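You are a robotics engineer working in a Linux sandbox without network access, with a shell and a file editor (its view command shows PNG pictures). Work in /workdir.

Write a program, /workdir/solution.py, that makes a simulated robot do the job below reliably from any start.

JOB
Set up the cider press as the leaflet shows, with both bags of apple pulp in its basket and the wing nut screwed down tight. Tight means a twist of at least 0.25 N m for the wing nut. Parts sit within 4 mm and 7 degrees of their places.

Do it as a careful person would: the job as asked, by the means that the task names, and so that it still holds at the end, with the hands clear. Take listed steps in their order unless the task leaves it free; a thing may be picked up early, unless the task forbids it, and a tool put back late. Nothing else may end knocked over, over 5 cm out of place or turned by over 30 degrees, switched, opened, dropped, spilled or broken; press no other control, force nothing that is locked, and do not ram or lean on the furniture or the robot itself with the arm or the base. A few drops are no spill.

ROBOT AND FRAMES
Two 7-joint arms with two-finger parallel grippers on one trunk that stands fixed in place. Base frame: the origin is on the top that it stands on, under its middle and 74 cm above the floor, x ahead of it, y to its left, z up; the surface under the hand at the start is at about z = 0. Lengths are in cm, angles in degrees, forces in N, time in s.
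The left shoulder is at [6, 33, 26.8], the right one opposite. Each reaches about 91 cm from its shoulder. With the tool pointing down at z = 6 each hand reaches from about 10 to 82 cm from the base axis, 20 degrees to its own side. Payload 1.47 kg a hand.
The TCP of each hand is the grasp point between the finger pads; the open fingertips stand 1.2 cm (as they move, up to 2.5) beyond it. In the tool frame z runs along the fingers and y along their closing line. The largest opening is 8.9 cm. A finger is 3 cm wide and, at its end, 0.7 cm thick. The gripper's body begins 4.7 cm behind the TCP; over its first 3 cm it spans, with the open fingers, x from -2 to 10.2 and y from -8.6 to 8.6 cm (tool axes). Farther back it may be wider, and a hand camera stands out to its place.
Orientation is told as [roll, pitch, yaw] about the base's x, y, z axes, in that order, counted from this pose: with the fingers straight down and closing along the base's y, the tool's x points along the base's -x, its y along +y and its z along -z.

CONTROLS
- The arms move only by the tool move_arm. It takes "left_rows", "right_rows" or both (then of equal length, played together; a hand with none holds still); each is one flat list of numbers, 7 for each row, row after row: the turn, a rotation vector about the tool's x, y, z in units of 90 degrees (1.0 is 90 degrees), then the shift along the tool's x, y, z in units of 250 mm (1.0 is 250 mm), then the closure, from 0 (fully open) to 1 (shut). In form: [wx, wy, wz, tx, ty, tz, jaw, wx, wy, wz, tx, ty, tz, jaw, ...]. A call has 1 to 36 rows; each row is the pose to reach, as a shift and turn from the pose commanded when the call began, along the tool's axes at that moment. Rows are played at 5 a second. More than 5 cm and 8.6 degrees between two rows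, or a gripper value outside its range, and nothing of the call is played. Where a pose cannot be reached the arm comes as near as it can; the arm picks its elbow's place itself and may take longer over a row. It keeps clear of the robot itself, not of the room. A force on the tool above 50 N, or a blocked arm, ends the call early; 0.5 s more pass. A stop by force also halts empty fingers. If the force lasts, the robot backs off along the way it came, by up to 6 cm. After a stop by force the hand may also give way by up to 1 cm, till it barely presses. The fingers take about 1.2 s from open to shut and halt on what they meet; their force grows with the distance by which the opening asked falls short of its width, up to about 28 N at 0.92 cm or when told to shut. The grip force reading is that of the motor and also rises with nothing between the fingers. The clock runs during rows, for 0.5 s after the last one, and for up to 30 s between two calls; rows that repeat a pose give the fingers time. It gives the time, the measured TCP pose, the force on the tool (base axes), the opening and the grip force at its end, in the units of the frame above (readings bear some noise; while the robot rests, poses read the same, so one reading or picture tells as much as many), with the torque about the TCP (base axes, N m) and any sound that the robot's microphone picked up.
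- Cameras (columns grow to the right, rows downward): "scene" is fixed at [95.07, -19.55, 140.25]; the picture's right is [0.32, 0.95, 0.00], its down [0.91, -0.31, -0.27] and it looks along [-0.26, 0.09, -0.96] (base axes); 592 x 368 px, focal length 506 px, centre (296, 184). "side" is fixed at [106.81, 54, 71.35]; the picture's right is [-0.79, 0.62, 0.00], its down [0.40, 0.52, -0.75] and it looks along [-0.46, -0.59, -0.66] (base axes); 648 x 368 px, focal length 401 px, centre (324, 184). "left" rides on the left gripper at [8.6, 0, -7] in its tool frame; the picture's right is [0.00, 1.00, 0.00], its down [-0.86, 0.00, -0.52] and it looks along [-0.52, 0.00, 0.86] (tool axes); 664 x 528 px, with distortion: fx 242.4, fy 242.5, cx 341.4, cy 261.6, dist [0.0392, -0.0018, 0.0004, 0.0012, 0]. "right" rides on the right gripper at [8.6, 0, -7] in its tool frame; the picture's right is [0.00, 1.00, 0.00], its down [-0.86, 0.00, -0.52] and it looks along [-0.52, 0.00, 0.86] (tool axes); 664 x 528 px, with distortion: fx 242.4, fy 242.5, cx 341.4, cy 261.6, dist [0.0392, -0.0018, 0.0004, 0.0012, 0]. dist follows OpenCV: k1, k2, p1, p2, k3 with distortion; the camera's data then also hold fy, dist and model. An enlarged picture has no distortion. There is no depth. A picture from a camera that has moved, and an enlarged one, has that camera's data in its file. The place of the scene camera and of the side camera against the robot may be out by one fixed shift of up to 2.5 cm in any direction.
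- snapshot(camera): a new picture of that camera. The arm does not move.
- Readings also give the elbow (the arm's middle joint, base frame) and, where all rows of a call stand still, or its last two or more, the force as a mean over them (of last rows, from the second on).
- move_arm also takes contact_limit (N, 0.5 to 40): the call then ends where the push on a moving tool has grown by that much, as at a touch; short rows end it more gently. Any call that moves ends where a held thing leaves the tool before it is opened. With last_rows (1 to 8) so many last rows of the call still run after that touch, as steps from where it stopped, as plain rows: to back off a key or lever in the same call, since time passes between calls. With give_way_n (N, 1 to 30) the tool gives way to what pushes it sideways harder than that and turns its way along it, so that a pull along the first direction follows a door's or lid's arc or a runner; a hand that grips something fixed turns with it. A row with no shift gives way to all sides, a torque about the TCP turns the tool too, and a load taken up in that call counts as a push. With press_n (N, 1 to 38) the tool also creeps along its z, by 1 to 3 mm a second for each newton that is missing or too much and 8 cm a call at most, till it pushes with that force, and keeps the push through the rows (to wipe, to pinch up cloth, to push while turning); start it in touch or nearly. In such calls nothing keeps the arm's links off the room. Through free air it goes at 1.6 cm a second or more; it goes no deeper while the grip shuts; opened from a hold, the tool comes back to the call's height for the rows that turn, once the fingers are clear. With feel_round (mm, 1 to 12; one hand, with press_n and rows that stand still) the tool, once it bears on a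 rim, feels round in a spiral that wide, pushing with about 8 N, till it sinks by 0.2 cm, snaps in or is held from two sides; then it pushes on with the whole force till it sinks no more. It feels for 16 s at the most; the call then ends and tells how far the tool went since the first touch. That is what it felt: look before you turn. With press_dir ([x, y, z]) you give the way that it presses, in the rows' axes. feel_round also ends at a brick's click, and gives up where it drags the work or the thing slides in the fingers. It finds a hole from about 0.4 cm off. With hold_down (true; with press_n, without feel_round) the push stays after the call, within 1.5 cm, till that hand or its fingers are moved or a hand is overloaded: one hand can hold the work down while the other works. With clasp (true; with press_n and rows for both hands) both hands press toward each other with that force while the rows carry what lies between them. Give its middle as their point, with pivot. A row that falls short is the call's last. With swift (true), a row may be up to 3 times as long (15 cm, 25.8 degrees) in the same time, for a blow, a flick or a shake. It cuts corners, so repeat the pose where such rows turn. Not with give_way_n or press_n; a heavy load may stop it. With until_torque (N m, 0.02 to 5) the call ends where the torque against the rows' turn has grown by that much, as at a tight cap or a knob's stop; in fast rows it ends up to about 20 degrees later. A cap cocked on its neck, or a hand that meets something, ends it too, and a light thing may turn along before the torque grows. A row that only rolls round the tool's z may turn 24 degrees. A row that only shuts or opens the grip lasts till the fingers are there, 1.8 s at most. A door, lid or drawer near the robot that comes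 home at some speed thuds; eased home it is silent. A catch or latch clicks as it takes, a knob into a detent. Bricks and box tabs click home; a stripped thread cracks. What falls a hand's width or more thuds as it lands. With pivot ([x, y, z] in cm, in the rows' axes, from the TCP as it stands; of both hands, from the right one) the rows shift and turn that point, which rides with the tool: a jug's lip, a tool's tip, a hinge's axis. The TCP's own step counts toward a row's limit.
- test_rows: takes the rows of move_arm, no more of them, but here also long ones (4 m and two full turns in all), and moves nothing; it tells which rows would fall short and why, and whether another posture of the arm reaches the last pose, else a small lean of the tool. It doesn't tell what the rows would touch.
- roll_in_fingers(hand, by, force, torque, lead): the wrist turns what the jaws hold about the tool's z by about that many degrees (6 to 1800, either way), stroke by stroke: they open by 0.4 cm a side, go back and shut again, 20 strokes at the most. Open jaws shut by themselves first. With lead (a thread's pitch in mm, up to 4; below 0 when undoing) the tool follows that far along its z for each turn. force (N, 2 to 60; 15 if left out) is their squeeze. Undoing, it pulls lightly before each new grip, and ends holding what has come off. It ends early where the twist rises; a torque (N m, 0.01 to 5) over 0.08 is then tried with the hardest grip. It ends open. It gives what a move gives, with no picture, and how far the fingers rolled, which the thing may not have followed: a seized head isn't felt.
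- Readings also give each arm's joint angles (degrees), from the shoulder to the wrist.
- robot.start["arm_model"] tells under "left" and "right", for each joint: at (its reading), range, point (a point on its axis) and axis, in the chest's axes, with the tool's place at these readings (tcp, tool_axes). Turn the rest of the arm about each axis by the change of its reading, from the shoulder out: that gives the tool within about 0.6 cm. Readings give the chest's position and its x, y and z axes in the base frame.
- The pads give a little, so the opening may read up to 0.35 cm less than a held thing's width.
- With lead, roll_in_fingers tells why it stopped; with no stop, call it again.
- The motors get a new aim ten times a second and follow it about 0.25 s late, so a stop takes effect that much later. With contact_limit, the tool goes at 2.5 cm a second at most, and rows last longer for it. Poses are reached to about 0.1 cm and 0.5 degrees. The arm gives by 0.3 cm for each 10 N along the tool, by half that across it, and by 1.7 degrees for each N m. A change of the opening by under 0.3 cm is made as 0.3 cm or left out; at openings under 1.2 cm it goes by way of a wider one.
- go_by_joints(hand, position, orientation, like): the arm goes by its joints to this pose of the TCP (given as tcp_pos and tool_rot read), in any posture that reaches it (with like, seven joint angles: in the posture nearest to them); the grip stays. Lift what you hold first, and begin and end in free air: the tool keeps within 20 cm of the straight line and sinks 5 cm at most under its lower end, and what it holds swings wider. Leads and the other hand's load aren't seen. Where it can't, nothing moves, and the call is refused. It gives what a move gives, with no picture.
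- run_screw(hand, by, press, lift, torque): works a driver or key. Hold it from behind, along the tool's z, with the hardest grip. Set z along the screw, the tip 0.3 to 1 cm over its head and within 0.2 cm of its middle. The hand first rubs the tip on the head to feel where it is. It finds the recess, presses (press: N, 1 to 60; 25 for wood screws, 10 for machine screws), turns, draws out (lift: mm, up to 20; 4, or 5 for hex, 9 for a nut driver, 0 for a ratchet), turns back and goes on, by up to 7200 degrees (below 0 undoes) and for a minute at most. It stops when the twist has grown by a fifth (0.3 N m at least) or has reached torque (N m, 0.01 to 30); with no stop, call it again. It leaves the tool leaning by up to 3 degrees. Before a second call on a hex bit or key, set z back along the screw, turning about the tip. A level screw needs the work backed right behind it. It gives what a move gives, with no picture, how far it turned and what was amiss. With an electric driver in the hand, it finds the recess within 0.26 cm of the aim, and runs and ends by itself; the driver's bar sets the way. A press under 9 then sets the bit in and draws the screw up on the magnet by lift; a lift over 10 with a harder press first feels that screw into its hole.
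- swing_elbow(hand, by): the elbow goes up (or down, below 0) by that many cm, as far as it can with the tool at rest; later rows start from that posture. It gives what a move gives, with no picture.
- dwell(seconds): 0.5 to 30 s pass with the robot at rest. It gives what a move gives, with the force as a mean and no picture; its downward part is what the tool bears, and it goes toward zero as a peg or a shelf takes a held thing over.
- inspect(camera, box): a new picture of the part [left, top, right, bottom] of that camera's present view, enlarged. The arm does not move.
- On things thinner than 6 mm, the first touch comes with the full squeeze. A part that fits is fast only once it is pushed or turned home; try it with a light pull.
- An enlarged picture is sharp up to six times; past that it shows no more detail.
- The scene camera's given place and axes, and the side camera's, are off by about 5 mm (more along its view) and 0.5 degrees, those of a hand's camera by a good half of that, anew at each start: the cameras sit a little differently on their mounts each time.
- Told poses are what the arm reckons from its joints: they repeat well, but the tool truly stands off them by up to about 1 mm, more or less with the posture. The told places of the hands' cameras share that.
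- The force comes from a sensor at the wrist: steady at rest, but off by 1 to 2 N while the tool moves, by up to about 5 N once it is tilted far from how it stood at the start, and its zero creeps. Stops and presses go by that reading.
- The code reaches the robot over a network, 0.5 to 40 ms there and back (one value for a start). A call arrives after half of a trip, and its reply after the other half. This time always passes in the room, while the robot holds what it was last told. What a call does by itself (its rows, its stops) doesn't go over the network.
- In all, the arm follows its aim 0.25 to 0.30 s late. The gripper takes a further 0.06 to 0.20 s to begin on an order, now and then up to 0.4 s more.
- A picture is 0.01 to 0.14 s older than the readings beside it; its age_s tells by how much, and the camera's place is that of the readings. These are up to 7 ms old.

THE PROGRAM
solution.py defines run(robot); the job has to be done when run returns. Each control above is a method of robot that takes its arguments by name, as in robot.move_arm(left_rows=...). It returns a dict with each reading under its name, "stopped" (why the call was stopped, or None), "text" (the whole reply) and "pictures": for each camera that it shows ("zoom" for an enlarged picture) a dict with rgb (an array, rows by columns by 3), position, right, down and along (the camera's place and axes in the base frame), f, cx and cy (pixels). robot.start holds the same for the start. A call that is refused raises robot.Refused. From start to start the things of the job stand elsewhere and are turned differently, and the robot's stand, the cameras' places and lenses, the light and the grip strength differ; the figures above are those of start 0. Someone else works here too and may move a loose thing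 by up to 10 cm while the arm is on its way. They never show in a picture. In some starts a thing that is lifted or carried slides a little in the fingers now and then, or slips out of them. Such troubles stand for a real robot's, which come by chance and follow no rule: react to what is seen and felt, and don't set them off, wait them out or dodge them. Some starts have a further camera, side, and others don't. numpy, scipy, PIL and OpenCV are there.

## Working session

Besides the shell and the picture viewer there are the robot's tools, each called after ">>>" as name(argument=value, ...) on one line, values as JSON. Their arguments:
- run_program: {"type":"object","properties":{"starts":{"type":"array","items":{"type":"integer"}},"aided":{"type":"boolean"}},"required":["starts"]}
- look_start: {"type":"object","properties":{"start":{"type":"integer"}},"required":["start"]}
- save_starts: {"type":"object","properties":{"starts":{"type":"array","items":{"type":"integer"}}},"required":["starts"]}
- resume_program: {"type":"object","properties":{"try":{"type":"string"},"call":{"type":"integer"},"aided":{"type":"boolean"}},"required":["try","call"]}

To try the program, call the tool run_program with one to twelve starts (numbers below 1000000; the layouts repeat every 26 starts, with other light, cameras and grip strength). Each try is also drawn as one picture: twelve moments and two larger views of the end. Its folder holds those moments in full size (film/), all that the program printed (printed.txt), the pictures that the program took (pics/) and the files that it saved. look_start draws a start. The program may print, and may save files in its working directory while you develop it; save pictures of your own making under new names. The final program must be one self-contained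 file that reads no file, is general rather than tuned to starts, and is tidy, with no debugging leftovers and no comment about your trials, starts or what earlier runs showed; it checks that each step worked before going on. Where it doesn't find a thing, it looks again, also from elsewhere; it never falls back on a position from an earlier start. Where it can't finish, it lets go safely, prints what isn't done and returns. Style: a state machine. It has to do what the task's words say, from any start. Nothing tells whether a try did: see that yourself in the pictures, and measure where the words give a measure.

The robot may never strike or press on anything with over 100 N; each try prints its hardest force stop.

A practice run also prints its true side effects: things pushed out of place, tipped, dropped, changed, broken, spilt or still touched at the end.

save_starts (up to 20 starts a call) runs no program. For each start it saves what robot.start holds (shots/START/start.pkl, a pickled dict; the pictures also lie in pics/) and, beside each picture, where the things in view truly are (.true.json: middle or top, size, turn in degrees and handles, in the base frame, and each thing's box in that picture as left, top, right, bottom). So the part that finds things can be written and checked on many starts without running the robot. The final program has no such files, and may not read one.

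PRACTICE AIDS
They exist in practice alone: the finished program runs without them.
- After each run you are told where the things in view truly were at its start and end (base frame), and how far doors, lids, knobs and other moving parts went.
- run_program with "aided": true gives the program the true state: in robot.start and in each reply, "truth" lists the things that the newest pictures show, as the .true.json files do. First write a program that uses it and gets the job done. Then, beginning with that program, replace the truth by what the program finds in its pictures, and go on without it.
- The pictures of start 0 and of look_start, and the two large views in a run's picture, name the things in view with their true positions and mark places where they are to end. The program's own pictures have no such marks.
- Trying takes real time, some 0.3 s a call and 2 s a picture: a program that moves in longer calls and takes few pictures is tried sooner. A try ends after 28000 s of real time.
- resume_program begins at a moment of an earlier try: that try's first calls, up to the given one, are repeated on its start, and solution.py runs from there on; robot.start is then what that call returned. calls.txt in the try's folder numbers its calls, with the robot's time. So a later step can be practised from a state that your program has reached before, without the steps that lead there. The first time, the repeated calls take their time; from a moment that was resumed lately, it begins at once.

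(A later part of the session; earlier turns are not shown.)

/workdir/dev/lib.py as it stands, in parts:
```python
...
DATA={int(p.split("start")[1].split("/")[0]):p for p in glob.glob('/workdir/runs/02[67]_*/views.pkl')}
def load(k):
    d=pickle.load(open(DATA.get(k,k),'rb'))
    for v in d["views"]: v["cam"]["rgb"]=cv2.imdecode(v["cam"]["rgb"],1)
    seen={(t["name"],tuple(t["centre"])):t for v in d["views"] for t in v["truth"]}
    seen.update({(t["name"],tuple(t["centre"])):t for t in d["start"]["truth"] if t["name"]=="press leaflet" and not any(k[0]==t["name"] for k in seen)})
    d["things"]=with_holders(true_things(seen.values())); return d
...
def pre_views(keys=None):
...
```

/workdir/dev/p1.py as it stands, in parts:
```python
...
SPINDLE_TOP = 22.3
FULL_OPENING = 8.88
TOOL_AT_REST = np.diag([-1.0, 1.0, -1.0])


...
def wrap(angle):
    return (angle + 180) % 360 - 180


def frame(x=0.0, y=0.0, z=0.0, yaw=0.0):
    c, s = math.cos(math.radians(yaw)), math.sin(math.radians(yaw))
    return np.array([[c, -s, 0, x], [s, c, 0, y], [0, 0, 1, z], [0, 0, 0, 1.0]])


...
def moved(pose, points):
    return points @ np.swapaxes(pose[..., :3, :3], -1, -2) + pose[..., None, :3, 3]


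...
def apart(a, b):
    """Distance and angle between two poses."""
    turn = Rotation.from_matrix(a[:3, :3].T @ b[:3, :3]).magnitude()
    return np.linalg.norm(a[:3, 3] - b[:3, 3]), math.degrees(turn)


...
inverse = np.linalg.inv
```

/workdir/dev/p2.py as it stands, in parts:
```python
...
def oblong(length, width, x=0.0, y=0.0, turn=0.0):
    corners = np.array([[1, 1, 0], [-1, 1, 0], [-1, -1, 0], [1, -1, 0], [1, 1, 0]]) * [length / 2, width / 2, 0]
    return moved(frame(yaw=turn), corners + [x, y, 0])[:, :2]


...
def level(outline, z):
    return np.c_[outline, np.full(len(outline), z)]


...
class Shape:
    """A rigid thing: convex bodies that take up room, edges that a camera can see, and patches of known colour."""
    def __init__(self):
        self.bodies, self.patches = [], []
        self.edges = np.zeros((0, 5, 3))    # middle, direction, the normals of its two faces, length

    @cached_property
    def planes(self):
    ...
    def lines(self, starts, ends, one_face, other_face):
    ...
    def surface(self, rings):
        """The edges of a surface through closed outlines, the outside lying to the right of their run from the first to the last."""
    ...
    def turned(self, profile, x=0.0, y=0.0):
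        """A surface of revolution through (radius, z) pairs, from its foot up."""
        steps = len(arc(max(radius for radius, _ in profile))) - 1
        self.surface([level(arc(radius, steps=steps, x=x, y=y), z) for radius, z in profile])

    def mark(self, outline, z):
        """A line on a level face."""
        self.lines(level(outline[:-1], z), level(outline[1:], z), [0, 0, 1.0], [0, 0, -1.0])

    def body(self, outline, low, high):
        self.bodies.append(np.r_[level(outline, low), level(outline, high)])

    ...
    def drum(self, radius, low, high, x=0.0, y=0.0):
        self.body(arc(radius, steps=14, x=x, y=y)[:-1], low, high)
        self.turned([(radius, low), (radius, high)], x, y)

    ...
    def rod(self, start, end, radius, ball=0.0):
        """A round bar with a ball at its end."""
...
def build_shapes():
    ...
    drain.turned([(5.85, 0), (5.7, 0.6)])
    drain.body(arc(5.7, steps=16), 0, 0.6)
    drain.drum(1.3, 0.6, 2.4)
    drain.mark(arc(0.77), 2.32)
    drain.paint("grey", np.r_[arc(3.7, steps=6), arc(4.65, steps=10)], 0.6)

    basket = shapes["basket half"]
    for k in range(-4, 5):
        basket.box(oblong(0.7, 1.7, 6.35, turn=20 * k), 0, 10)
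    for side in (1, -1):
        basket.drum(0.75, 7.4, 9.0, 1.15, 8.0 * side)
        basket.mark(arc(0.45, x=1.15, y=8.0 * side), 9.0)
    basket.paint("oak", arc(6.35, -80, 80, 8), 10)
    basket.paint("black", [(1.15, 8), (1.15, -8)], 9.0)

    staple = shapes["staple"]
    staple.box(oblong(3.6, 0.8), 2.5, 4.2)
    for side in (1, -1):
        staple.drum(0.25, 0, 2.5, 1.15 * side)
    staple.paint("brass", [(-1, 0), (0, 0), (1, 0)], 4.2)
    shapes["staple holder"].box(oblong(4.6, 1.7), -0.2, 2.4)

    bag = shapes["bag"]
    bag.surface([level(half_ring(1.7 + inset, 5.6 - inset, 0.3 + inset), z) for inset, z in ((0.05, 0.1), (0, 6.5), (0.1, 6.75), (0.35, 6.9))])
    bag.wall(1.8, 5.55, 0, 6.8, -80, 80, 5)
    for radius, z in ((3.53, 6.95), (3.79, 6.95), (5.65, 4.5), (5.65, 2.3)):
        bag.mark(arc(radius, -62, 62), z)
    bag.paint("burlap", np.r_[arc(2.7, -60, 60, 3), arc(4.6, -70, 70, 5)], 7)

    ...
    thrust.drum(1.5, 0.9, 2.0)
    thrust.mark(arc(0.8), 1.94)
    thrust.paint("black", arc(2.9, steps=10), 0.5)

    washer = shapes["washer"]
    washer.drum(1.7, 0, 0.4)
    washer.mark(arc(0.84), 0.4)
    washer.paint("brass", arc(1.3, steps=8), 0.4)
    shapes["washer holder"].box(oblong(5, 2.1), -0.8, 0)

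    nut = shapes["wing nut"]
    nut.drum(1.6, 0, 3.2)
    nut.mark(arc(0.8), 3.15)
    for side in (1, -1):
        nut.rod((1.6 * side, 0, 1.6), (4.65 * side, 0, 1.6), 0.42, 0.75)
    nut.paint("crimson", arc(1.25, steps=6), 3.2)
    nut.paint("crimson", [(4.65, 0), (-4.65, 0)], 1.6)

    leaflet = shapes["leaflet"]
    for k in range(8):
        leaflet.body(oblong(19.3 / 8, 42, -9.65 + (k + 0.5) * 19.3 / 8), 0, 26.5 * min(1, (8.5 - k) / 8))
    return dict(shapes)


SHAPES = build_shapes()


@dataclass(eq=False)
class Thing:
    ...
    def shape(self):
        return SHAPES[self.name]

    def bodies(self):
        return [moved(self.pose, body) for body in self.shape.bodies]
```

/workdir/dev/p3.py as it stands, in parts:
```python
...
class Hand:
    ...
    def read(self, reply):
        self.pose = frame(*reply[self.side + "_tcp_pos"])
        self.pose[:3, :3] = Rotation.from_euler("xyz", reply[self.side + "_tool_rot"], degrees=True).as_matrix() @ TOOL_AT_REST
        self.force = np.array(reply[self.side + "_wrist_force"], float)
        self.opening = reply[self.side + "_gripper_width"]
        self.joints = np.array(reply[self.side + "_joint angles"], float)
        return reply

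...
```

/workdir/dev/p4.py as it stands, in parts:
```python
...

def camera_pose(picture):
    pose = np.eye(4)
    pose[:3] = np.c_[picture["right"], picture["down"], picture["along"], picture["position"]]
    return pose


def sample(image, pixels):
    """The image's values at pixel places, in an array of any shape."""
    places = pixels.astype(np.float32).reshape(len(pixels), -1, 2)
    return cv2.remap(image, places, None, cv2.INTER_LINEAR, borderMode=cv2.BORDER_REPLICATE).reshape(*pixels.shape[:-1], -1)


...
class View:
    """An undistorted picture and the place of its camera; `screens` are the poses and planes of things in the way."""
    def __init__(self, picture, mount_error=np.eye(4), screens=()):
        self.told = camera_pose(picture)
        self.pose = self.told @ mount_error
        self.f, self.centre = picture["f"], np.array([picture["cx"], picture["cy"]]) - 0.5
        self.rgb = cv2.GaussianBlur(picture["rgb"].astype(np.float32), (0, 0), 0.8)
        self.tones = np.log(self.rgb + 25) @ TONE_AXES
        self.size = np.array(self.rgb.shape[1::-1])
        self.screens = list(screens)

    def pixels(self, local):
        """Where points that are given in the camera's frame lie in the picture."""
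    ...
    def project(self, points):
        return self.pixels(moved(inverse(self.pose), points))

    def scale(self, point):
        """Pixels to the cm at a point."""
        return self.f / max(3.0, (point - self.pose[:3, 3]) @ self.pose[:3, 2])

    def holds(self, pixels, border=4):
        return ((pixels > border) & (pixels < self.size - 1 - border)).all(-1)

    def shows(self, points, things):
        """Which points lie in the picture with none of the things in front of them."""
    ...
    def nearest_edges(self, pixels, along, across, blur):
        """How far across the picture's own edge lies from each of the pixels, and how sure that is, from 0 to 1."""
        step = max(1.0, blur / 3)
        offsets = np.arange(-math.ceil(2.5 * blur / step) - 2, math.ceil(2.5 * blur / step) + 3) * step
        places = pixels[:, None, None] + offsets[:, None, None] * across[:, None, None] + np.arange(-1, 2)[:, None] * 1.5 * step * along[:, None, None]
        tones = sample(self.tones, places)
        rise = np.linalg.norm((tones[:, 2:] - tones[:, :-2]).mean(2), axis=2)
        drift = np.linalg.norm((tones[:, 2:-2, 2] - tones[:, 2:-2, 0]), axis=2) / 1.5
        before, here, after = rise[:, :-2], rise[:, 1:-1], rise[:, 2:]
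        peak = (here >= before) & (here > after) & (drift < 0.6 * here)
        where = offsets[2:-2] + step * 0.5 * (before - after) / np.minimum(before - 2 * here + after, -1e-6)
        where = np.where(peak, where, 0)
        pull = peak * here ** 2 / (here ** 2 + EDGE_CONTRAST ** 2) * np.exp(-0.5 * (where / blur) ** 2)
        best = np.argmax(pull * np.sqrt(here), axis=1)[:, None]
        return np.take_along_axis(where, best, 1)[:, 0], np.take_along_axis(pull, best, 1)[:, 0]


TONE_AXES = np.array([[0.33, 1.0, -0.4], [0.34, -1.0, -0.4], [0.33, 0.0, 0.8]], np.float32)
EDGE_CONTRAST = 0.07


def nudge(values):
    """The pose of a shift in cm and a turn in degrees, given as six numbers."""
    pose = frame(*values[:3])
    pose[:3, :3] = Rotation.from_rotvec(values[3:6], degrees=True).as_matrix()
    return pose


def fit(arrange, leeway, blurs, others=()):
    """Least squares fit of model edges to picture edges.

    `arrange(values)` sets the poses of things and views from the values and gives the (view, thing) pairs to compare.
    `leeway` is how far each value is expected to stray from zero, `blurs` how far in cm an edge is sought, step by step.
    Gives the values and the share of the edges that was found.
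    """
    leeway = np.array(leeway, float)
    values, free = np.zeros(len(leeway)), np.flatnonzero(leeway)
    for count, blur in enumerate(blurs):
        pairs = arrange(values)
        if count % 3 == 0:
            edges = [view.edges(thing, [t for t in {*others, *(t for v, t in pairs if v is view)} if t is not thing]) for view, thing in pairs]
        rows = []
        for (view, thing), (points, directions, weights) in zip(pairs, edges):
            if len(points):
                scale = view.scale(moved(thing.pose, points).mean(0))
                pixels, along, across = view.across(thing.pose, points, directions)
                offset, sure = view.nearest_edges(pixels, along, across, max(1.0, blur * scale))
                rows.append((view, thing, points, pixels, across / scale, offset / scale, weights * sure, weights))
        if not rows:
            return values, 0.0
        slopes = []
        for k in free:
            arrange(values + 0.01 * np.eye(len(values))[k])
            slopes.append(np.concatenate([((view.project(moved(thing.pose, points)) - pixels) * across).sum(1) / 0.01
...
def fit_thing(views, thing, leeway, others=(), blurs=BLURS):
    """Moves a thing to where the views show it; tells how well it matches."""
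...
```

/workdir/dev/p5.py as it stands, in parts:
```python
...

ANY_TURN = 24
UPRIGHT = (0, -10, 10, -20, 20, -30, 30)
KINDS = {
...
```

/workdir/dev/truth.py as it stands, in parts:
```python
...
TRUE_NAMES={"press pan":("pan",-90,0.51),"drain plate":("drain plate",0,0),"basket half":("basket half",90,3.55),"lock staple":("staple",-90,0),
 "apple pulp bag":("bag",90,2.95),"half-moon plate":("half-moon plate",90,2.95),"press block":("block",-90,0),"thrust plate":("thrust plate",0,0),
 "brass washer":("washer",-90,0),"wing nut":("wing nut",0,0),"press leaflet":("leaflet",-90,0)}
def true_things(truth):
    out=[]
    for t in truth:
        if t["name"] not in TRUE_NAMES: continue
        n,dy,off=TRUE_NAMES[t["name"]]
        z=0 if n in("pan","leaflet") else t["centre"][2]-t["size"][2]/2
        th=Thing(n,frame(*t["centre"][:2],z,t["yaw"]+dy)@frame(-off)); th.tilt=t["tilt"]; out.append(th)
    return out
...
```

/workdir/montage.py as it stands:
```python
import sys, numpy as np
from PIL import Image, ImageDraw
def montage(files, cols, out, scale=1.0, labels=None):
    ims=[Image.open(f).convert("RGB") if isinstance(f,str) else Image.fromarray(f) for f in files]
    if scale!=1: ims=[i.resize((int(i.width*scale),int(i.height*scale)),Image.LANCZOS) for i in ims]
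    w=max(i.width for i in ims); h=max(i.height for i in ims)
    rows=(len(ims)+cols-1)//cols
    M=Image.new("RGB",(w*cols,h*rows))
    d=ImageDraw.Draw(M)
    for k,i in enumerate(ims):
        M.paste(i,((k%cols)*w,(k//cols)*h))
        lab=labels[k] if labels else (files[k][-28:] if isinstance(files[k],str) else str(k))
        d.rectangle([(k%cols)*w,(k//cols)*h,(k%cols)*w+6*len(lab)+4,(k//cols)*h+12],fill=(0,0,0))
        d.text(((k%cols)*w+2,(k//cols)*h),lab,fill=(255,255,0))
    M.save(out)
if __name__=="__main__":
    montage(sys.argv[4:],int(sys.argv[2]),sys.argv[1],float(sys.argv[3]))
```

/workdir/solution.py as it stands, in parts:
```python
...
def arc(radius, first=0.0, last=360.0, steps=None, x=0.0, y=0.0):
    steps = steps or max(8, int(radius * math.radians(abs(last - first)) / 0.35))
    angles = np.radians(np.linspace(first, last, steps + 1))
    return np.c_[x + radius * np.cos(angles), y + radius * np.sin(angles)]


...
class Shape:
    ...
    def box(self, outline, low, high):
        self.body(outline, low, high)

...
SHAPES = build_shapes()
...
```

View /workdir/v/a.png

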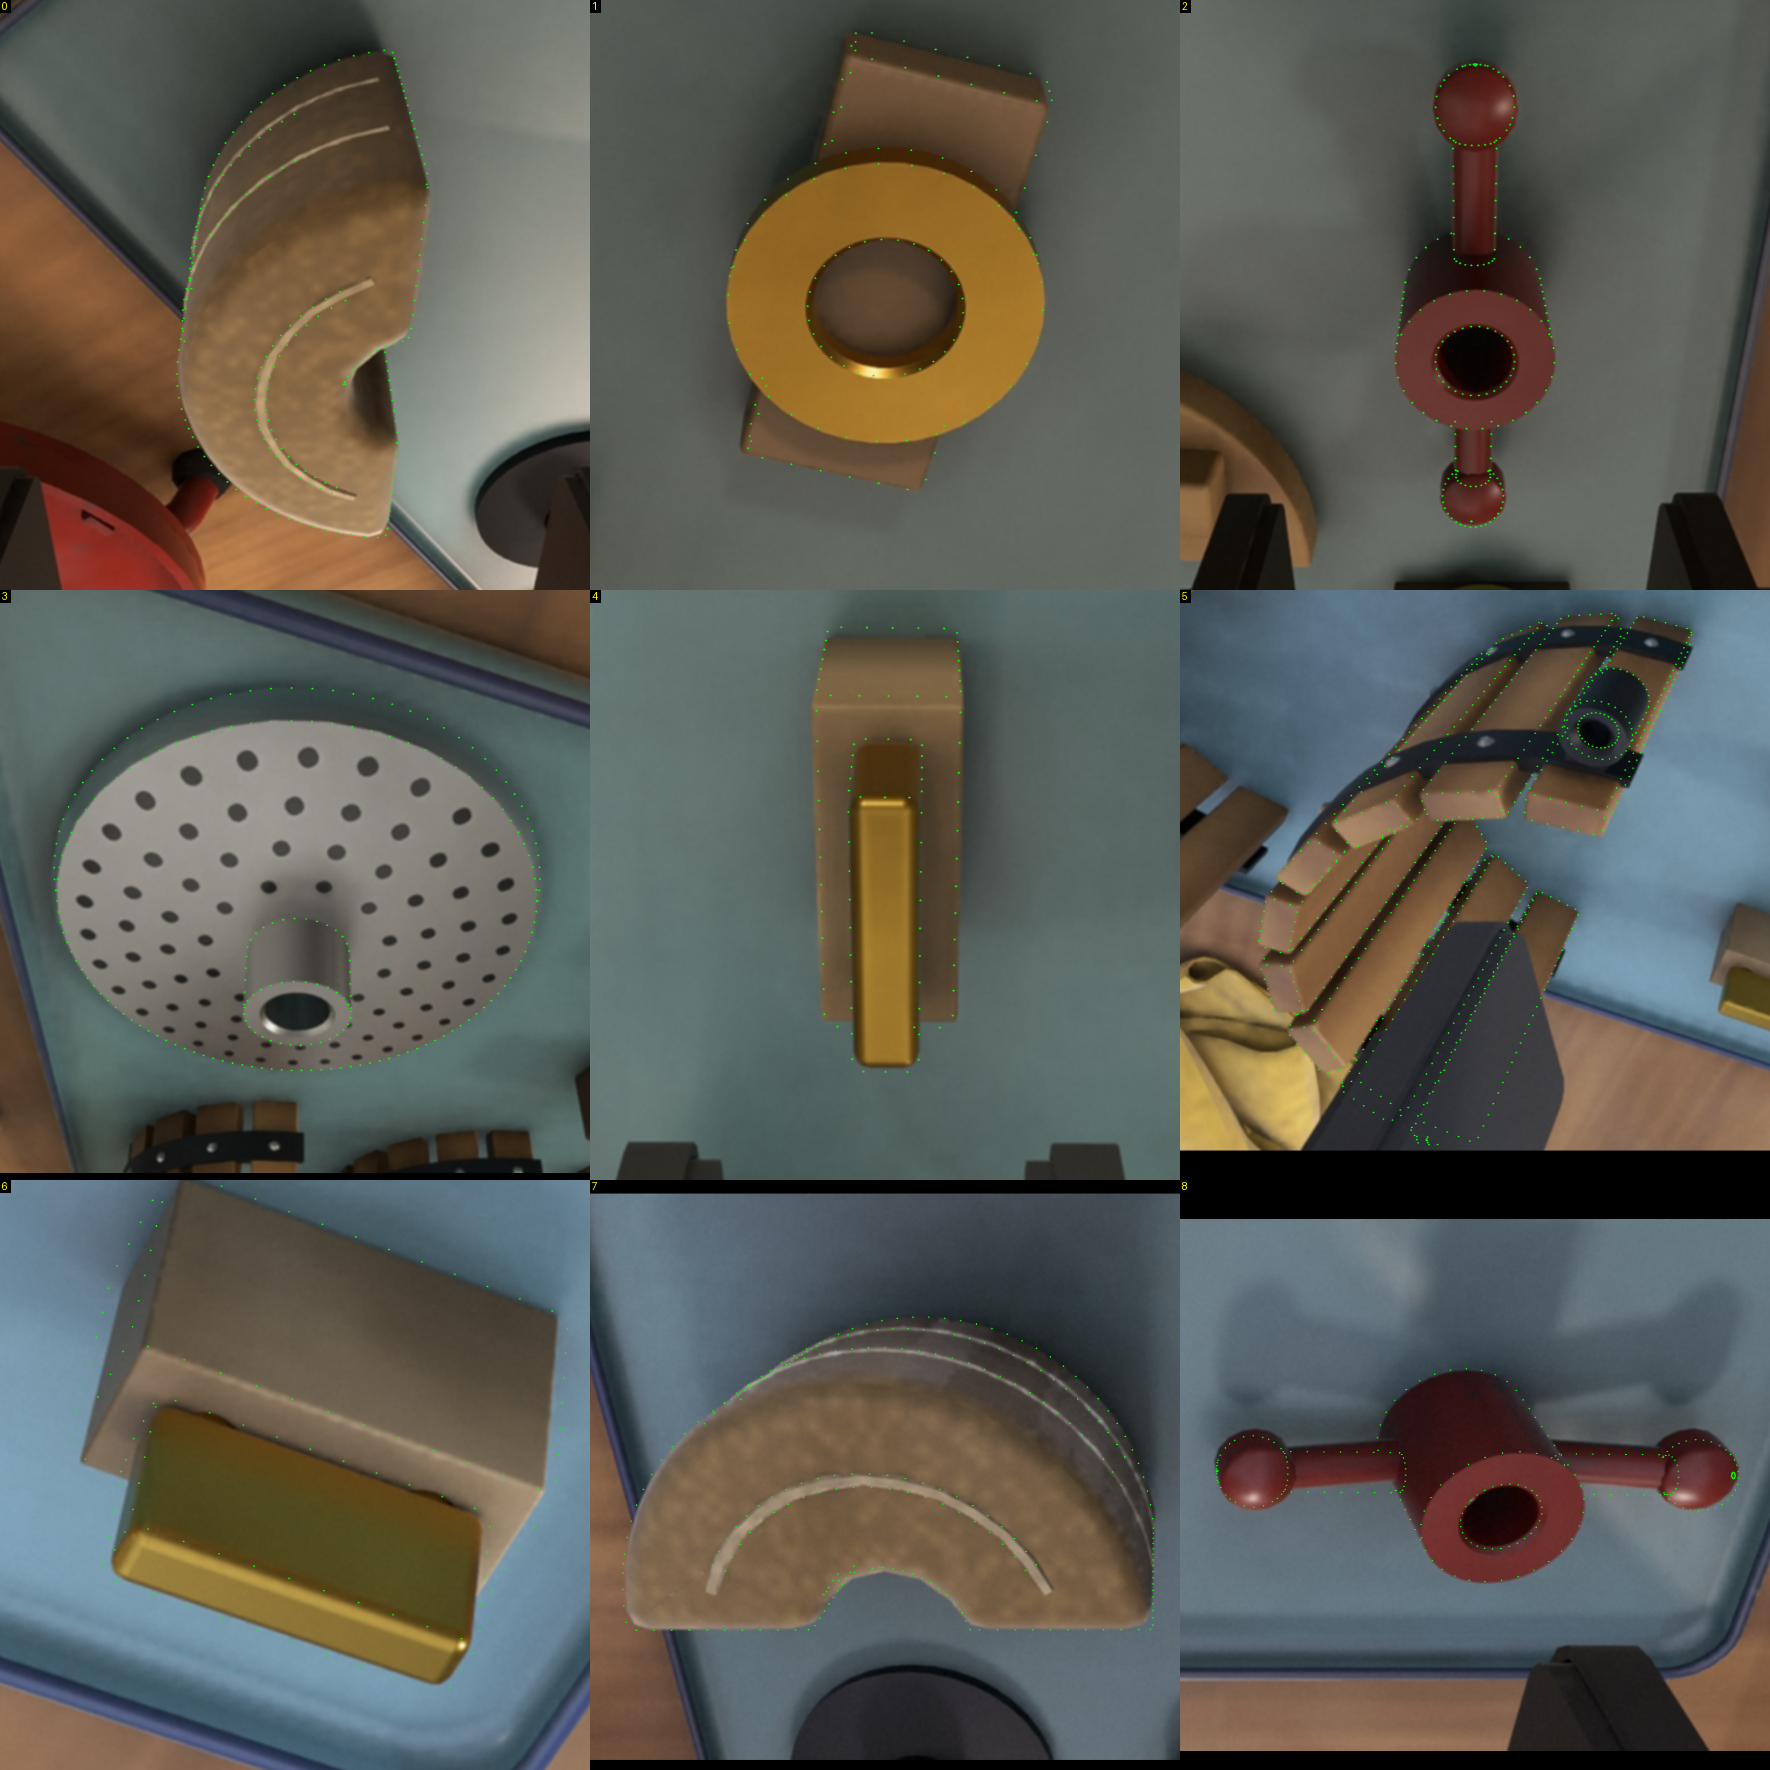

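```bash
cd /workdir && cat > dev/t9.py <<'E'
exec(open('/workdir/dev/lib.py').read())
def nut(p):
    s=Shape(); s.drum(1.6,0,3.2); s.mark(arc(p["hr"]),p["hz"])
    for side in (1,-1): s.rod((1.6*side,0,p["z0"]),(p["x"]*side,0,p["z1"]),p["r"],p["b"])
    return s
def staple(p):
    s=Shape(); s.box(oblong(p["l"],p["w"]),p["z0"],p["z1"]); s.box(oblong(p["hl"],p["hw"]),-.2,p["hz"]); return s
def drain(p):
    s=Shape(); s.turned([(p["r0"],0),(5.7,p["z"])]); s.body(arc(5.7,steps=16),0,.6); s.drum(p["hub"],.6,2.4); s.mark(arc(p["hr"]),p["hz"]); return s
def basket(p):
    s=Shape()
    for k in range(-4,5): s.box(oblong(p["t"],p["w"],p["r"],turn=p["pitch"]*k),0,p["top"])
    for side in (1,-1): s.drum(p["er"],p["e0"],p["e1"],p["ex"],p["ey"]*side); s.mark(arc(p["hole"],x=p["ex"],y=p["ey"]*side),p["e1"])
    for a,b in ((p["a0"],p["a1"]),(p["b0"],p["b1"])):
        s.surface([level(np.r_[arc(p["hr"],-86,86,40),arc(p["hr"]-.1,86,-86,40),arc(p["hr"],-86,86,40)[:1]],z) for z in (a,b)])
    return s
JOBS={"wing nut":(nut,dict(z0=1.5,z1=1.5,x=4.65,r=.42,b=.75,hr=.8,hz=3.15)),"staple":(staple,dict(l=3.55,w=.77,z0=2.55,z1=4.15,hl=4.4,hw=1.7,hz=2.4)),"drain plate":(drain,dict(r0=5.75,z=.6,hub=1.3,hr=.77,hz=2.32)),
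"basket half":(basket,dict(t=.7,w=1.7,r=6.35,pitch=20,top=10,er=.75,e0=7,e1=9,ex=1.15,ey=8,hole=.4,hr=6.85,a0=.9,a1=2.1,b0=7.9,b1=9.1))}
PV=[(n,V,t.pose) for k,n,V,t,o,v in pre_views([26,27,30,33,35]) if n in JOBS]
for l in pickle.load(open("dev/views10.pkl",'rb')):
    if len(l)==4 and isinstance(l[3],dict) and l[0] in TRUE_NAMES and TRUE_NAMES[l[0]][0] in JOBS and l[2]["position"][2]<45: t=true_things([l[3]])[0]; PV.append((t.name,View(l[2]),t.pose))
for n,(build,p) in JOBS.items():
    SHAPES[n]=build(p); items=[]
    for m,V,P in PV:
        if m==n: t=Thing(n,P); s=fit_thing([V],t,(.5,.5,.2,0,0,3)); items.append((V,t.pose))
    def score():
        SHAPES[n]=build(p); return np.mean([fit_thing([V],Thing(n,P),(.5,.5,.1,0,0,3),(),(.08,.06,.05)) for V,P in items])
    best=score(); b0=best
    for step in (.1,.04):
        for key in p:
            for sg in (1,-1):
                while True:
                    p[key]+=sg*step; s=score()
                    if s>best+.0005: best=s
                    else: p[key]-=sg*step; break
    print(n,len(items),"%.2f->%.2f"%(b0,best),{k:round(v,2) for k,v in p.items()},flush=True)
E
timeout 560 python3 dev/t9.py
```

```text
wing nut 7 0.67->0.81 {'z0': 1.12, 'z1': 1.46, 'x': 4.59, 'r': 0.42, 'b': 0.81, 'hr': 0.86, 'hz': 3.25}
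staple 13 0.72->0.84 {'l': 3.45, 'w': 0.73, 'z0': 2.45, 'z1': 4.15, 'hl': 4.36, 'hw': 1.8, 'hz': 2.36}
drain plate 6 0.52->0.59 {'r0': 5.85, 'z': 0.6, 'hub': 1.3, 'hr': 0.77, 'hz': 2.32}
basket half 14 0.57->0.64 {'t': 0.8, 'w': 1.7, 'r': 6.35, 'pitch': 20.0, 'top': 9.96, 'er': 0.75, 'e0': 7.14, 'e1': 9.12, 'ex': 1.15, 'ey': 7.9, 'hole': 0.5, 'hr': 6.89, 'a0': 1.2, 'a1': 2.28, 'b0': 7.9, 'b1': 9.1}
```

```bash
cd /workdir && python3 - <<'E'
s=open('dev/p2.py').read()
def rep(a,b):
    global s
    assert a in s,a
    s=s.replace(a,b)
rep("nut.mark(arc(0.8), 3.15)","nut.mark(arc(0.85), 3.2)")
rep("nut.rod((1.6 * side, 0, 1.6), (4.65 * side, 0, 1.6), 0.42, 0.75)","nut.rod((1.6 * side, 0, 1.15), (4.6 * side, 0, 1.45), 0.42, 0.8)")
rep("staple.box(oblong(3.6, 0.8), 2.5, 4.2)","staple.box(oblong(3.5, 0.75), 2.5, 4.15)")
rep("oblong(4.6, 1.7), -0.2, 2.4","oblong(4.4, 1.8), -0.2, 2.38")
rep("oblong(5, 2.1), -0.8, 0","oblong(4.9, 2.15), -0.8, 0")
rep("oblong(0.7, 1.7, 6.35, turn=20 * k), 0, 10)","oblong(0.76, 1.7, 6.35, turn=20 * k), 0, 10)\n    for z in (1.15, 2.25, 7.9, 9.1):\n        basket.mark(arc(6.87, -84, 84), z)")
rep("basket.drum(0.75, 7.4, 9.0, 1.15, 8.0 * side)","basket.drum(0.75, 7.1, 9.05, 1.15, 7.98 * side)")
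rep("basket.mark(arc(0.45, x=1.15, y=8.0 * side), 9.0)","basket.mark(arc(0.45, x=1.15, y=7.98 * side), 9.05)")
open('dev/p2.py','w').write(s)
E
cat >> dev/p4.py <<'E'


def stitch(pictures, whole, zoom):
    """One picture, `zoom` times the size of `whole`, from enlarged pictures of its parts."""
    joined = {**whole, **{key: whole[key] * zoom for key in ("f", "cx", "cy")}}
    joined["rgb"] = cv2.resize(whole["rgb"], None, fx=zoom, fy=zoom, interpolation=cv2.INTER_CUBIC)
    for picture in pictures:
        k = joined["f"] / picture["f"]
        warp = np.array([[k, 0, joined["cx"] - 0.5 - k * (picture["cx"] - 0.5)], [0, k, joined["cy"] - 0.5 - k * (picture["cy"] - 0.5)]])
        cv2.warpAffine(picture["rgb"], warp, joined["rgb"].shape[1::-1], joined["rgb"], cv2.INTER_LINEAR, cv2.BORDER_TRANSPARENT)
    return joined
E
cat >> dev/lib.py <<'E'
def scene_of(d):
    return View(stitch([v["cam"] for v in d["views"] if v["tag"]=="mosaic"],d["start"]["pictures"]["scene"],3))
E
cat > dev/t10.py <<'E'
exec(open('/workdir/dev/lib.py').read())
C={}; OFF={}
def add(V,t,others,src):
    pts=np.array([p for c,p in t.shape.patches]); w=moved(t.pose,pts); ok=V.shows(w+[0,0,.1],others)
    tn=sample(V.tones,V.project(w))
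    for (c,p),o,x in zip(t.shape.patches,ok,tn):
        if o: C.setdefault((c,t.name),{}).setdefault(src,[]).append(x)
for k,n,V,t,o,v in pre_views(): add(V,t,o,"hand")
for k in sorted(DATA):
    d=load(k); V=scene_of(d); ts=[t for t in d["things"] if t.shape.patches]
    best=(0,None)
    def arrange(x): V.pose=frame(*(o+x[:3]))@V.told@nudge([0,0,0,*x[3:]]); return [(V,t) for t in ts]
    pan=[t for t in ts if t.name=="pan"][0]; P=pan.pose; cand=[]
    for dx in np.arange(-4,4.1,1):
        for dy in np.arange(-4,4.1,1):
            t=Thing("pan",frame(dx,dy)@P); cand.append((fit_thing([V],t,(1,1,0,0,0,0),(),(.5,.3,.2,.15)),t.pose))
    o=(P-max(cand,key=lambda c:c[0])[1])[:3,3]
    x,s=fit(arrange,(1,1,2,.5,.5,.5),(.8,.6,.5,.4,.3,.3,.2,.2,.15,.15)); OFF[k]=V.pose
    print(k,"%.2f"%s,o,x,"scale %.1f"%V.scale(P[:3,3]),V.told[:3,3],V.size)
    for t in ts: add(V,t,[],"scene")
pickle.dump(OFF,open('dev/scenepose.pkl','wb'))
for key,dd in C.items():
    print(key,*["| %s %s sd %s lo %s hi %s"%(s,np.median(a,0),np.std(a,0),np.percentile(a,2,0),np.percentile(a,98,0)) for s,a in dd.items()])
E
python3 dev/t10.py
```

```text
26 0.75 [0.8  0.68 0.  ] [-0.59 -0.31 -0.48 -0.25  0.15  0.05] scale 13.6 [ 91.37  -6.   105.49] [1776 1104]
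27 0.77 [-0.89  0.64  0.  ] [ 0.27 -0.14 -1.43  0.21  0.15 -0.37] scale 12.0 [ 78.56  10.28 110.43] [1776 1104]
28 0.70 [ 0.61 -1.99  0.  ] [-0.1   0.07 -0.66  0.03  0.02  0.12] scale 9.1 [ 93.01 -21.39 142.25] [1776 1104]
29 0.74 [1.07 0.68 0.  ] [-0.89  0.35 -1.26  0.   -0.31  0.18] scale 10.2 [ 96.69  18.27 140.56] [1776 1104]
30 0.75 [ 1.09 -0.24  0.  ] [-0.93 -0.28 -1.08 -0.22  0.06  0.06] scale 10.3 [103.54  20.02 139.29] [1776 1104]
32 0.71 [-0.7   0.03  0.  ] [ 1.17  1.41  0.17  0.93 -0.17  0.48] scale 10.1 [ 82.63   6.08 111.23] [1776 1104]
33 0.73 [-0.68  0.35  0.  ] [-0.26  0.06 -0.49 -0.09  0.06  0.02] scale 9.1 [ 76.47 -20.68 115.09] [1776 1104]
34 0.75 [-0.01 -0.14  0.  ] [ 0.38  0.26 -0.65  0.28  0.03 -0.43] scale 11.0 [ 83.4   17.38 108.6 ] [1776 1104]
35 0.71 [-0.45  1.07  0.  ] [ 0.27  0.35 -1.3   0.33 -0.2   0.18] scale 9.5 [ 85.5  -31.78 113.18] [1776 1104]
37 0.76 [-0.75  0.38  0.  ] [ 0.35 -0.04 -0.78  0.06 -0.17 -0.14] scale 12.3 [ 34.92 -27.29 121.02] [1776 1104]
('black', 'thrust plate') | hand [4.31 0.01 0.  ] sd [0.19 0.04 0.05] lo [ 3.82 -0.04 -0.07] hi [4.65 0.09 0.09] | scene [ 4.19  0.03 -0.  ] sd [0.14 0.02 0.03] lo [ 3.86 -0.02 -0.05] hi [4.4  0.06 0.07]
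('burlap', 'bag') | hand [ 4.86  0.15 -0.26] sd [0.11 0.04 0.06] lo [ 4.68  0.09 -0.36] hi [ 5.1   0.24 -0.15] | scene [ 4.81  0.18 -0.31] sd [0.12 0.02 0.04] lo [ 4.58  0.13 -0.37] hi [ 5.11  0.22 -0.24]
('brass', 'washer') | hand [ 4.71  0.23 -0.64] sd [0.14 0.04 0.05] lo [ 4.44  0.17 -0.72] hi [ 5.03  0.31 -0.52] | scene [ 4.81  0.23 -0.64] sd [0.23 0.03 0.04] lo [ 4.25  0.18 -0.72] hi [ 5.12  0.28 -0.58]
('beech', 'half-moon plate') | hand [ 4.82  0.18 -0.31] sd [0.11 0.05 0.06] lo [ 4.55  0.11 -0.39] hi [ 5.02  0.27 -0.18] | scene [ 4.89  0.19 -0.32] sd [0.15 0.03 0.04] lo [ 4.51  0.13 -0.37] hi [ 5.09  0.24 -0.22]
('crimson', 'wing nut') | hand [ 4.54  0.48 -0.22] sd [0.11 0.08 0.07] lo [ 4.24  0.34 -0.32] hi [ 4.65  0.64 -0.09] | scene [ 4.52  0.53 -0.25] sd [0.13 0.05 0.04] lo [ 4.24  0.42 -0.29] hi [ 4.74  0.61 -0.14]
('walnut', 'block') | hand [ 4.58  0.27 -0.23] sd [0.11 0.05 0.06] lo [ 4.43  0.16 -0.31] hi [ 4.82  0.33 -0.11] | scene [ 4.74  0.26 -0.23] sd [0.11 0.04 0.05] lo [ 4.51  0.18 -0.29] hi [ 4.93  0.33 -0.12]
('grey', 'drain plate') | hand [ 4.93  0.03 -0.03] sd [0.27 0.04 0.05] lo [ 4.34 -0.06 -0.12] hi [5.53 0.12 0.08] | scene [ 5.35  0.02 -0.01] sd [0.18 0.03 0.04] lo [ 4.92 -0.03 -0.06] hi [5.56 0.06 0.07]
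('brass', 'staple') | hand [ 4.77  0.23 -0.64] sd [0.16 0.04 0.04] lo [ 4.45  0.14 -0.68] hi [ 4.99  0.28 -0.55] | scene [ 4.97  0.22 -0.63] sd [0.12 0.03 0.04] lo [ 4.68  0.18 -0.69] hi [ 5.14  0.27 -0.56]
('oak', 'basket half') | hand [ 4.81  0.27 -0.33] sd [0.11 0.04 0.06] lo [ 4.6   0.18 -0.41] hi [ 5.    0.32 -0.21] | scene [ 4.92  0.27 -0.33] sd [0.11 0.03 0.04] lo [ 4.71  0.21 -0.4 ] hi [ 5.14  0.33 -0.23]
('black', 'basket half') | hand [ 3.67 -0.11  0.06] sd [0.1  0.05 0.05] lo [ 3.56 -0.16 -0.04] hi [3.92 0.02 0.14] | scene [ 3.46 -0.04  0.03] sd [0.36 0.07 0.05] lo [ 3.32 -0.16 -0.1 ] hi [4.57 0.1  0.1 ]
('red', 'pan') | scene [ 4.74  0.64 -0.29] sd [0.16 0.15 0.07] lo [ 4.38  0.05 -0.39] hi [ 4.95  0.81 -0.09]
('black', 'pan') | scene [ 4.22  0.16 -0.08] sd [0.09 0.1  0.06] lo [ 4.07  0.07 -0.17] hi [4.35 0.39 0.01]
('brass', 'pan') | scene [ 4.83  0.2  -0.53] sd [0.24 0.05 0.09] lo [ 4.42  0.13 -0.69] hi [ 5.15  0.27 -0.43]
```

```bash
cd /workdir && python3 - <<'E'
s=open('dev/p4.py').read()
def rep(a,b):
    global s
    assert a in s,a
    s=s.replace(a,b)
rep('''TONE_AXES = np.array([[0.33, 1.0, -0.4], [0.34, -1.0, -0.4], [0.33, 0.0, 0.8]], np.float32)
EDGE_CONTRAST = 0.07


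''','')
rep('''def camera_pose(picture):''','''TONE_AXES = np.array([[0.33, 1.0, -0.4], [0.34, -1.0, -0.4], [0.33, 0.0, 0.8]], np.float32)
TONE_SPREAD = np.array([0.42, 0.11, 0.13])
COLOURS = {"black": (4.05, 0.0, 0.0), "grey": (5.15, 0.02, -0.02), "paper": (5.3, 0.03, -0.08), "brass": (4.8, 0.23, -0.63),
           "burlap": (4.84, 0.16, -0.29), "beech": (4.85, 0.18, -0.31), "oak": (4.86, 0.27, -0.33), "walnut": (4.66, 0.26, -0.23),
           "crimson": (4.52, 0.5, -0.23), "red": (4.74, 0.65, -0.29)}
EDGE_CONTRAST = 0.07


def camera_pose(picture):''')
rep('''        self.screens = list(screens)
''','''        self.screens = list(screens)
        self.maps = {}
''')
rep('''        return np.take_along_axis(where, best, 1)[:, 0], np.take_along_axis(pull, best, 1)[:, 0]
''','''        return np.take_along_axis(where, best, 1)[:, 0], np.take_along_axis(pull, best, 1)[:, 0]

    def edge_maps(self, shrink):
        """For each of eight directions, how clearly an edge runs that way near each pixel of the shrunk picture."""
        if shrink not in self.maps:
            tones = cv2.resize(self.tones, None, fx=1 / shrink, fy=1 / shrink, interpolation=cv2.INTER_AREA)
            slope = (cv2.Sobel(tones, -1, 1, 0) + 1j * cv2.Sobel(tones, -1, 0, 1)) / 4
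            doubled = (slope ** 2).sum(2)
            strength, angle = np.abs(doubled) / (np.abs(doubled) + 2 * EDGE_CONTRAST ** 2), np.angle(doubled)
            maps = [(strength * np.maximum(0, np.cos(angle - k * math.pi / 4)) ** 2).astype(np.float32) for k in range(8)]
            maps = np.array([cv2.GaussianBlur(0.5 * (each + cv2.dilate(each, np.ones((3, 3)))), (0, 0), 0.8) for each in maps])
            self.maps[shrink] = maps - 0.5 * np.roll(maps, 4, axis=0)
        return self.maps[shrink]

    def colour_match(self, thing, shifts=np.zeros((1, 3)), others=()):
        """How well the picture has the thing's colours when the thing is moved by each of the shifts, from 0 to 1."""
        points = moved(thing.pose, np.array([point for _, point in thing.shape.patches]))
        colours = np.array([COLOURS[colour] for colour, _ in thing.shape.patches])
        shown = self.shows(points + [0, 0, 0.1], others) if len(shifts) == 1 else np.ones(len(points), bool)
        if not shown.any():
            return np.full(len(shifts), 0.5)
        pixels = self.project(points[shown] + shifts[:, None])
        match = np.exp(-0.5 * (((sample(self.tones, pixels) - colours[shown]) / TONE_SPREAD) ** 2).sum(2))
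        return (match * self.holds(pixels)).mean(1)

    def edge_match(self, thing, shifts, step, others=()):
        """How well the picture has the thing's edges when the thing is moved by each of the shifts, which lie `step` apart."""
        points, directions, weights = self.edges(thing, others)
        if len(points) < 5:
            return np.zeros(len(shifts))
        picks = np.searchsorted(np.cumsum(weights), (np.arange(90) + 0.5) / 90 * weights.sum())
        across = self.across(thing.pose, points[picks], directions[picks])[2]
        bins = np.round(np.arctan2(across[:, 1], across[:, 0]) / (math.pi / 8)).astype(int) % 8
        shrink = 1.5 ** max(0, round(math.log(step * self.scale(thing.pose[:3, 3]) / 3, 1.5)))
        maps = self.edge_maps(shrink)
        local = moved(inverse(self.pose) @ thing.pose, points[picks]) + (shifts @ self.pose[:3, :3])[:, None]
        cells = np.clip((self.pixels(local) + 0.5) / shrink, 0, np.array(maps.shape[:0:-1]) - 1).astype(int)
        return maps[bins, cells[..., 1], cells[..., 0]].mean(1)
''')
s+='''

def grid(reach, step, axes=((1, 0, 0), (0, 1, 0))):
    """Shifts up to `reach` either way along two axes."""
    steps = np.arange(-round(reach / step), round(reach / step) + 1) * step
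    return np.stack(np.meshgrid(steps, steps), -1).reshape(-1, 2) @ np.array(axes, float)


def likely_poses(view, name, poses, shifts, step, others=(), count=1):
    """The best of all the poses, each tried at every shift; no two of them are nearly the same."""
    rated = []
    for pose in poses:
        trial = Thing(name, pose)
        colour = view.colour_match(trial, shifts)
        worth = np.flatnonzero(colour > (0.25 if len(shifts) > 1000 else -1))
        if len(worth):
            scores = view.edge_match(trial, shifts[worth], step, others) * (0.5 + colour[worth])
            rated += [(scores[k], frame(*shifts[worth[k]]) @ pose) for k in np.argsort(-scores)[:6 * count - 5]]
    best = []
    for _, pose in sorted(rated, key=lambda entry: -entry[0]):
        if all(np.linalg.norm((pose - other)[:3, 3]) > 3 * step or pose[:3, 0] @ other[:3, 0] < 0.9 for other in best):
            best.append(pose)
            if len(best) == count:
                break
    return best


def close_in(view, thing, step, others=()):
    """Moves a standing thing to where the view shows it, from within about `step`; tells how well it matches."""
    yaws = np.array([0, -1, 1, -2, 2]) * 5 * step if thing.shape.symmetry < ANY_TURN else [0]
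    for pose in likely_poses(view, thing.name, [thing.pose @ frame(yaw=yaw) for yaw in yaws], grid(step, step / 3), step / 3, others):
        thing.pose = pose
    edges = fit_thing([view], thing, (1, 1, 0, 0, 0, 5 * (len(yaws) > 1)), others, step * np.array([0.5, 0.4, 0.3, 0.25, 0.2, 0.2]))
    return edges * (0.6 + 0.4 * min(1.0, view.colour_match(thing, others=others)[0] / 0.6))


def search(view, name, centres, reach, z, others=(), count=8):
    """Every place within `reach` of the centres where a standing thing may be, as (match, thing), the best first."""
    symmetry, step = SHAPES[name].symmetry, SHAPES[name].search_step
    yaws = np.arange(0, 360 / symmetry, 10) if symmetry < ANY_TURN else [0]
    poses = [frame(x, y, z, yaw) for x, y in centres for yaw in yaws]
    things = [Thing(name, pose) for pose in likely_poses(view, name, poses, grid(reach, step), step, others, count)]
    return sorted(((close_in(view, thing, step, others), thing) for thing in things), key=lambda entry: -entry[0])
'''
open('dev/p4.py','w').write(s)
s=open('dev/p2.py').read()
rep('''        self.bodies, self.patches = [], []
''','''        self.bodies, self.patches = [], []
        self.symmetry = 1                   # how many turns about the upright leave it the same
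        self.search_step = 0.5
''')
rep('''    return dict(shapes)''','''    for name in ("staple", "washer"):
        part, holder, both = shapes[name], shapes[name + " holder"], shapes[name + " with holder"]
        both.bodies, both.patches, both.edges = part.bodies + holder.bodies, part.patches, np.r_[part.edges, holder.edges]
        part.symmetry = holder.symmetry = both.symmetry = 2
        part.search_step = both.search_step = 0.35
    shapes["block"].symmetry = nut.symmetry = 2
    drain.symmetry = thrust.symmetry = washer.symmetry = ANY_TURN
    return dict(shapes)''')
open('dev/p2.py','w').write(s)
s=open('dev/p5.py').read(); rep("ANY_TURN = 24\n",""); open('dev/p5.py','w').write(s)
s=open('dev/p1.py').read(); rep("FULL_OPENING = 8.88\n","FULL_OPENING = 8.88\nANY_TURN = 24\n"); open('dev/p1.py','w').write(s)
E
cat > dev/t11.py <<'E'
exec(open('/workdir/dev/lib.py').read())
OFF=pickle.load(open('dev/scenepose.pkl','rb'))
C=[(x,y) for x in (22,46,70,94) for y in (-60,-36,-12,12,36,60)]
for k in [int(a) for a in sys.argv[1].split(",")]:
    d=load(k); V=scene_of(d); V.pose=OFF[k]; line=[]
    for n,z,N in (("pan",0,1),("drain plate",.4,1),("basket half",.4,2),("staple with holder",.6,2),("bag",.4,2),("half-moon plate",.4,2),("block",.4,2),("thrust plate",.4,1),("washer with holder",1.2,1),("wing nut",.4,1)):
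        t0=time.time(); R=search(V,n,C,12,z,count=10); T=[t for t in d["things"] if t.name==n.replace(" with holder","")]
        def ok(a,b): g,an=apart(a.pose,b.pose); sy=SHAPES[n].symmetry; return g<1 and abs(wrap(an*sy))/sy<8
        hit=[max([s for s,a in R if ok(a,b)]+[0]) for b in T]; wrong=max([s for s,a in R if not any(ok(a,b) for b in T)]+[0])
        line.append("%s %s/%.2f %.0fs"%(n[:5],",".join("%.2f"%h for h in hit),wrong,time.time()-t0))
    print(k," | ".join(line),flush=True)
E
python3 dev/t11.py 26,28
```

```text
26 pan 0.71/0.82 7s | drain 0.84/0.13 0s | baske 0.69,0.71/0.52 10s | stapl 0.75,0.78/0.32 2s | bag 0.65,0.67/0.55 8s | half- 0.75,0.74/0.09 8s | block 0.84,0.84/0.50 3s | thrus 0.84/0.21 0s | washe 0.79/0.54 3s | wing  0.81/0.45 1s
28 pan 0.57/0.59 6s | drain 0.77/0.26 0s | baske 0.60,0.60/0.46 11s | stapl 0.79,0.81/0.51 1s | bag 0.73,0.73/0.52 9s | half- 0.71,0.66/0.33 8s | block 0.69,0.80/0.53 3s | thrus 0.78/0.19 0s | washe 0.65/0.42 2s | wing  0.72/0.39 1s
```

```bash
cd /workdir && python3 - <<'E'
s=open('dev/p2.py').read()
a=s.index('    leaflet = shapes["leaflet"]'); b=s.index('    for name in ("staple", "washer")')
s=s[:a]+'''    leaflet = shapes["leaflet"]
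    ridge = np.array([(9.65, 0.2), (-3.75, 26.4), (-9.65, 0.2)])
    leaflet.bodies.append(np.array([(x, y, z) for x, z in ridge for y in (-21, 21)]))
    board = np.array([(x, y, z) for (x, z), y in zip(ridge[[0, 0, 1, 1, 0]], (-21, 21, 21, -21, -21))])
    leaflet.lines(board[:-1], board[1:], [0, 0, 1.0], [0, 0, -1.0])
    leaflet.patches = [("paper", board[0] + up * (board[3] - board[0]) + [0.1, y, 0]) for up in np.linspace(0.03, 0.97, 5) for y in np.linspace(1, 41, 7)]
    leaflet.search_step = 1.0

'''+s[b:]
open('dev/p2.py','w').write(s)
E
cat > dev/t12.py <<'E'
exec(open('/workdir/dev/lib.py').read())
OFF=pickle.load(open('dev/scenepose.pkl','rb')); out=[]
for k in (26,28,29,30,32,33,35,37,34):
    d=load(k); V=scene_of(d); V.pose=OFF[k]; T=[t for t in d["things"] if t.name=="leaflet"]
    im=V.rgb.astype(np.uint8)
    for t in T:
        for u in V.project(moved(t.pose,V.edges(t)[0])): cv2.circle(im,(int(u[0]),int(u[1])),3,(0,255,0),-1)
        print(k,np.median(sample(V.tones,V.project(moved(t.pose,np.array([p for c,p in t.shape.patches])))),0))
    out.append(cv2.resize(im,(592,368),interpolation=cv2.INTER_AREA))
montage(out,3,'v/a.png',1)
E
python3 dev/t12.py
```

```text
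26 [ 5.03  0.04 -0.07]
26 [ 4.96  0.05 -0.09]
28 [ 5.2   0.03 -0.05]
29 [ 5.07  0.04 -0.07]
30 [ 5.36  0.02 -0.01]
32 [ 5.33  0.05 -0.09]
33 [ 5.13  0.03 -0.07]
35 [ 5.03  0.09 -0.13]
37 [ 5.43  0.04 -0.05]
34 [ 5.44 -0.    0.  ]
```

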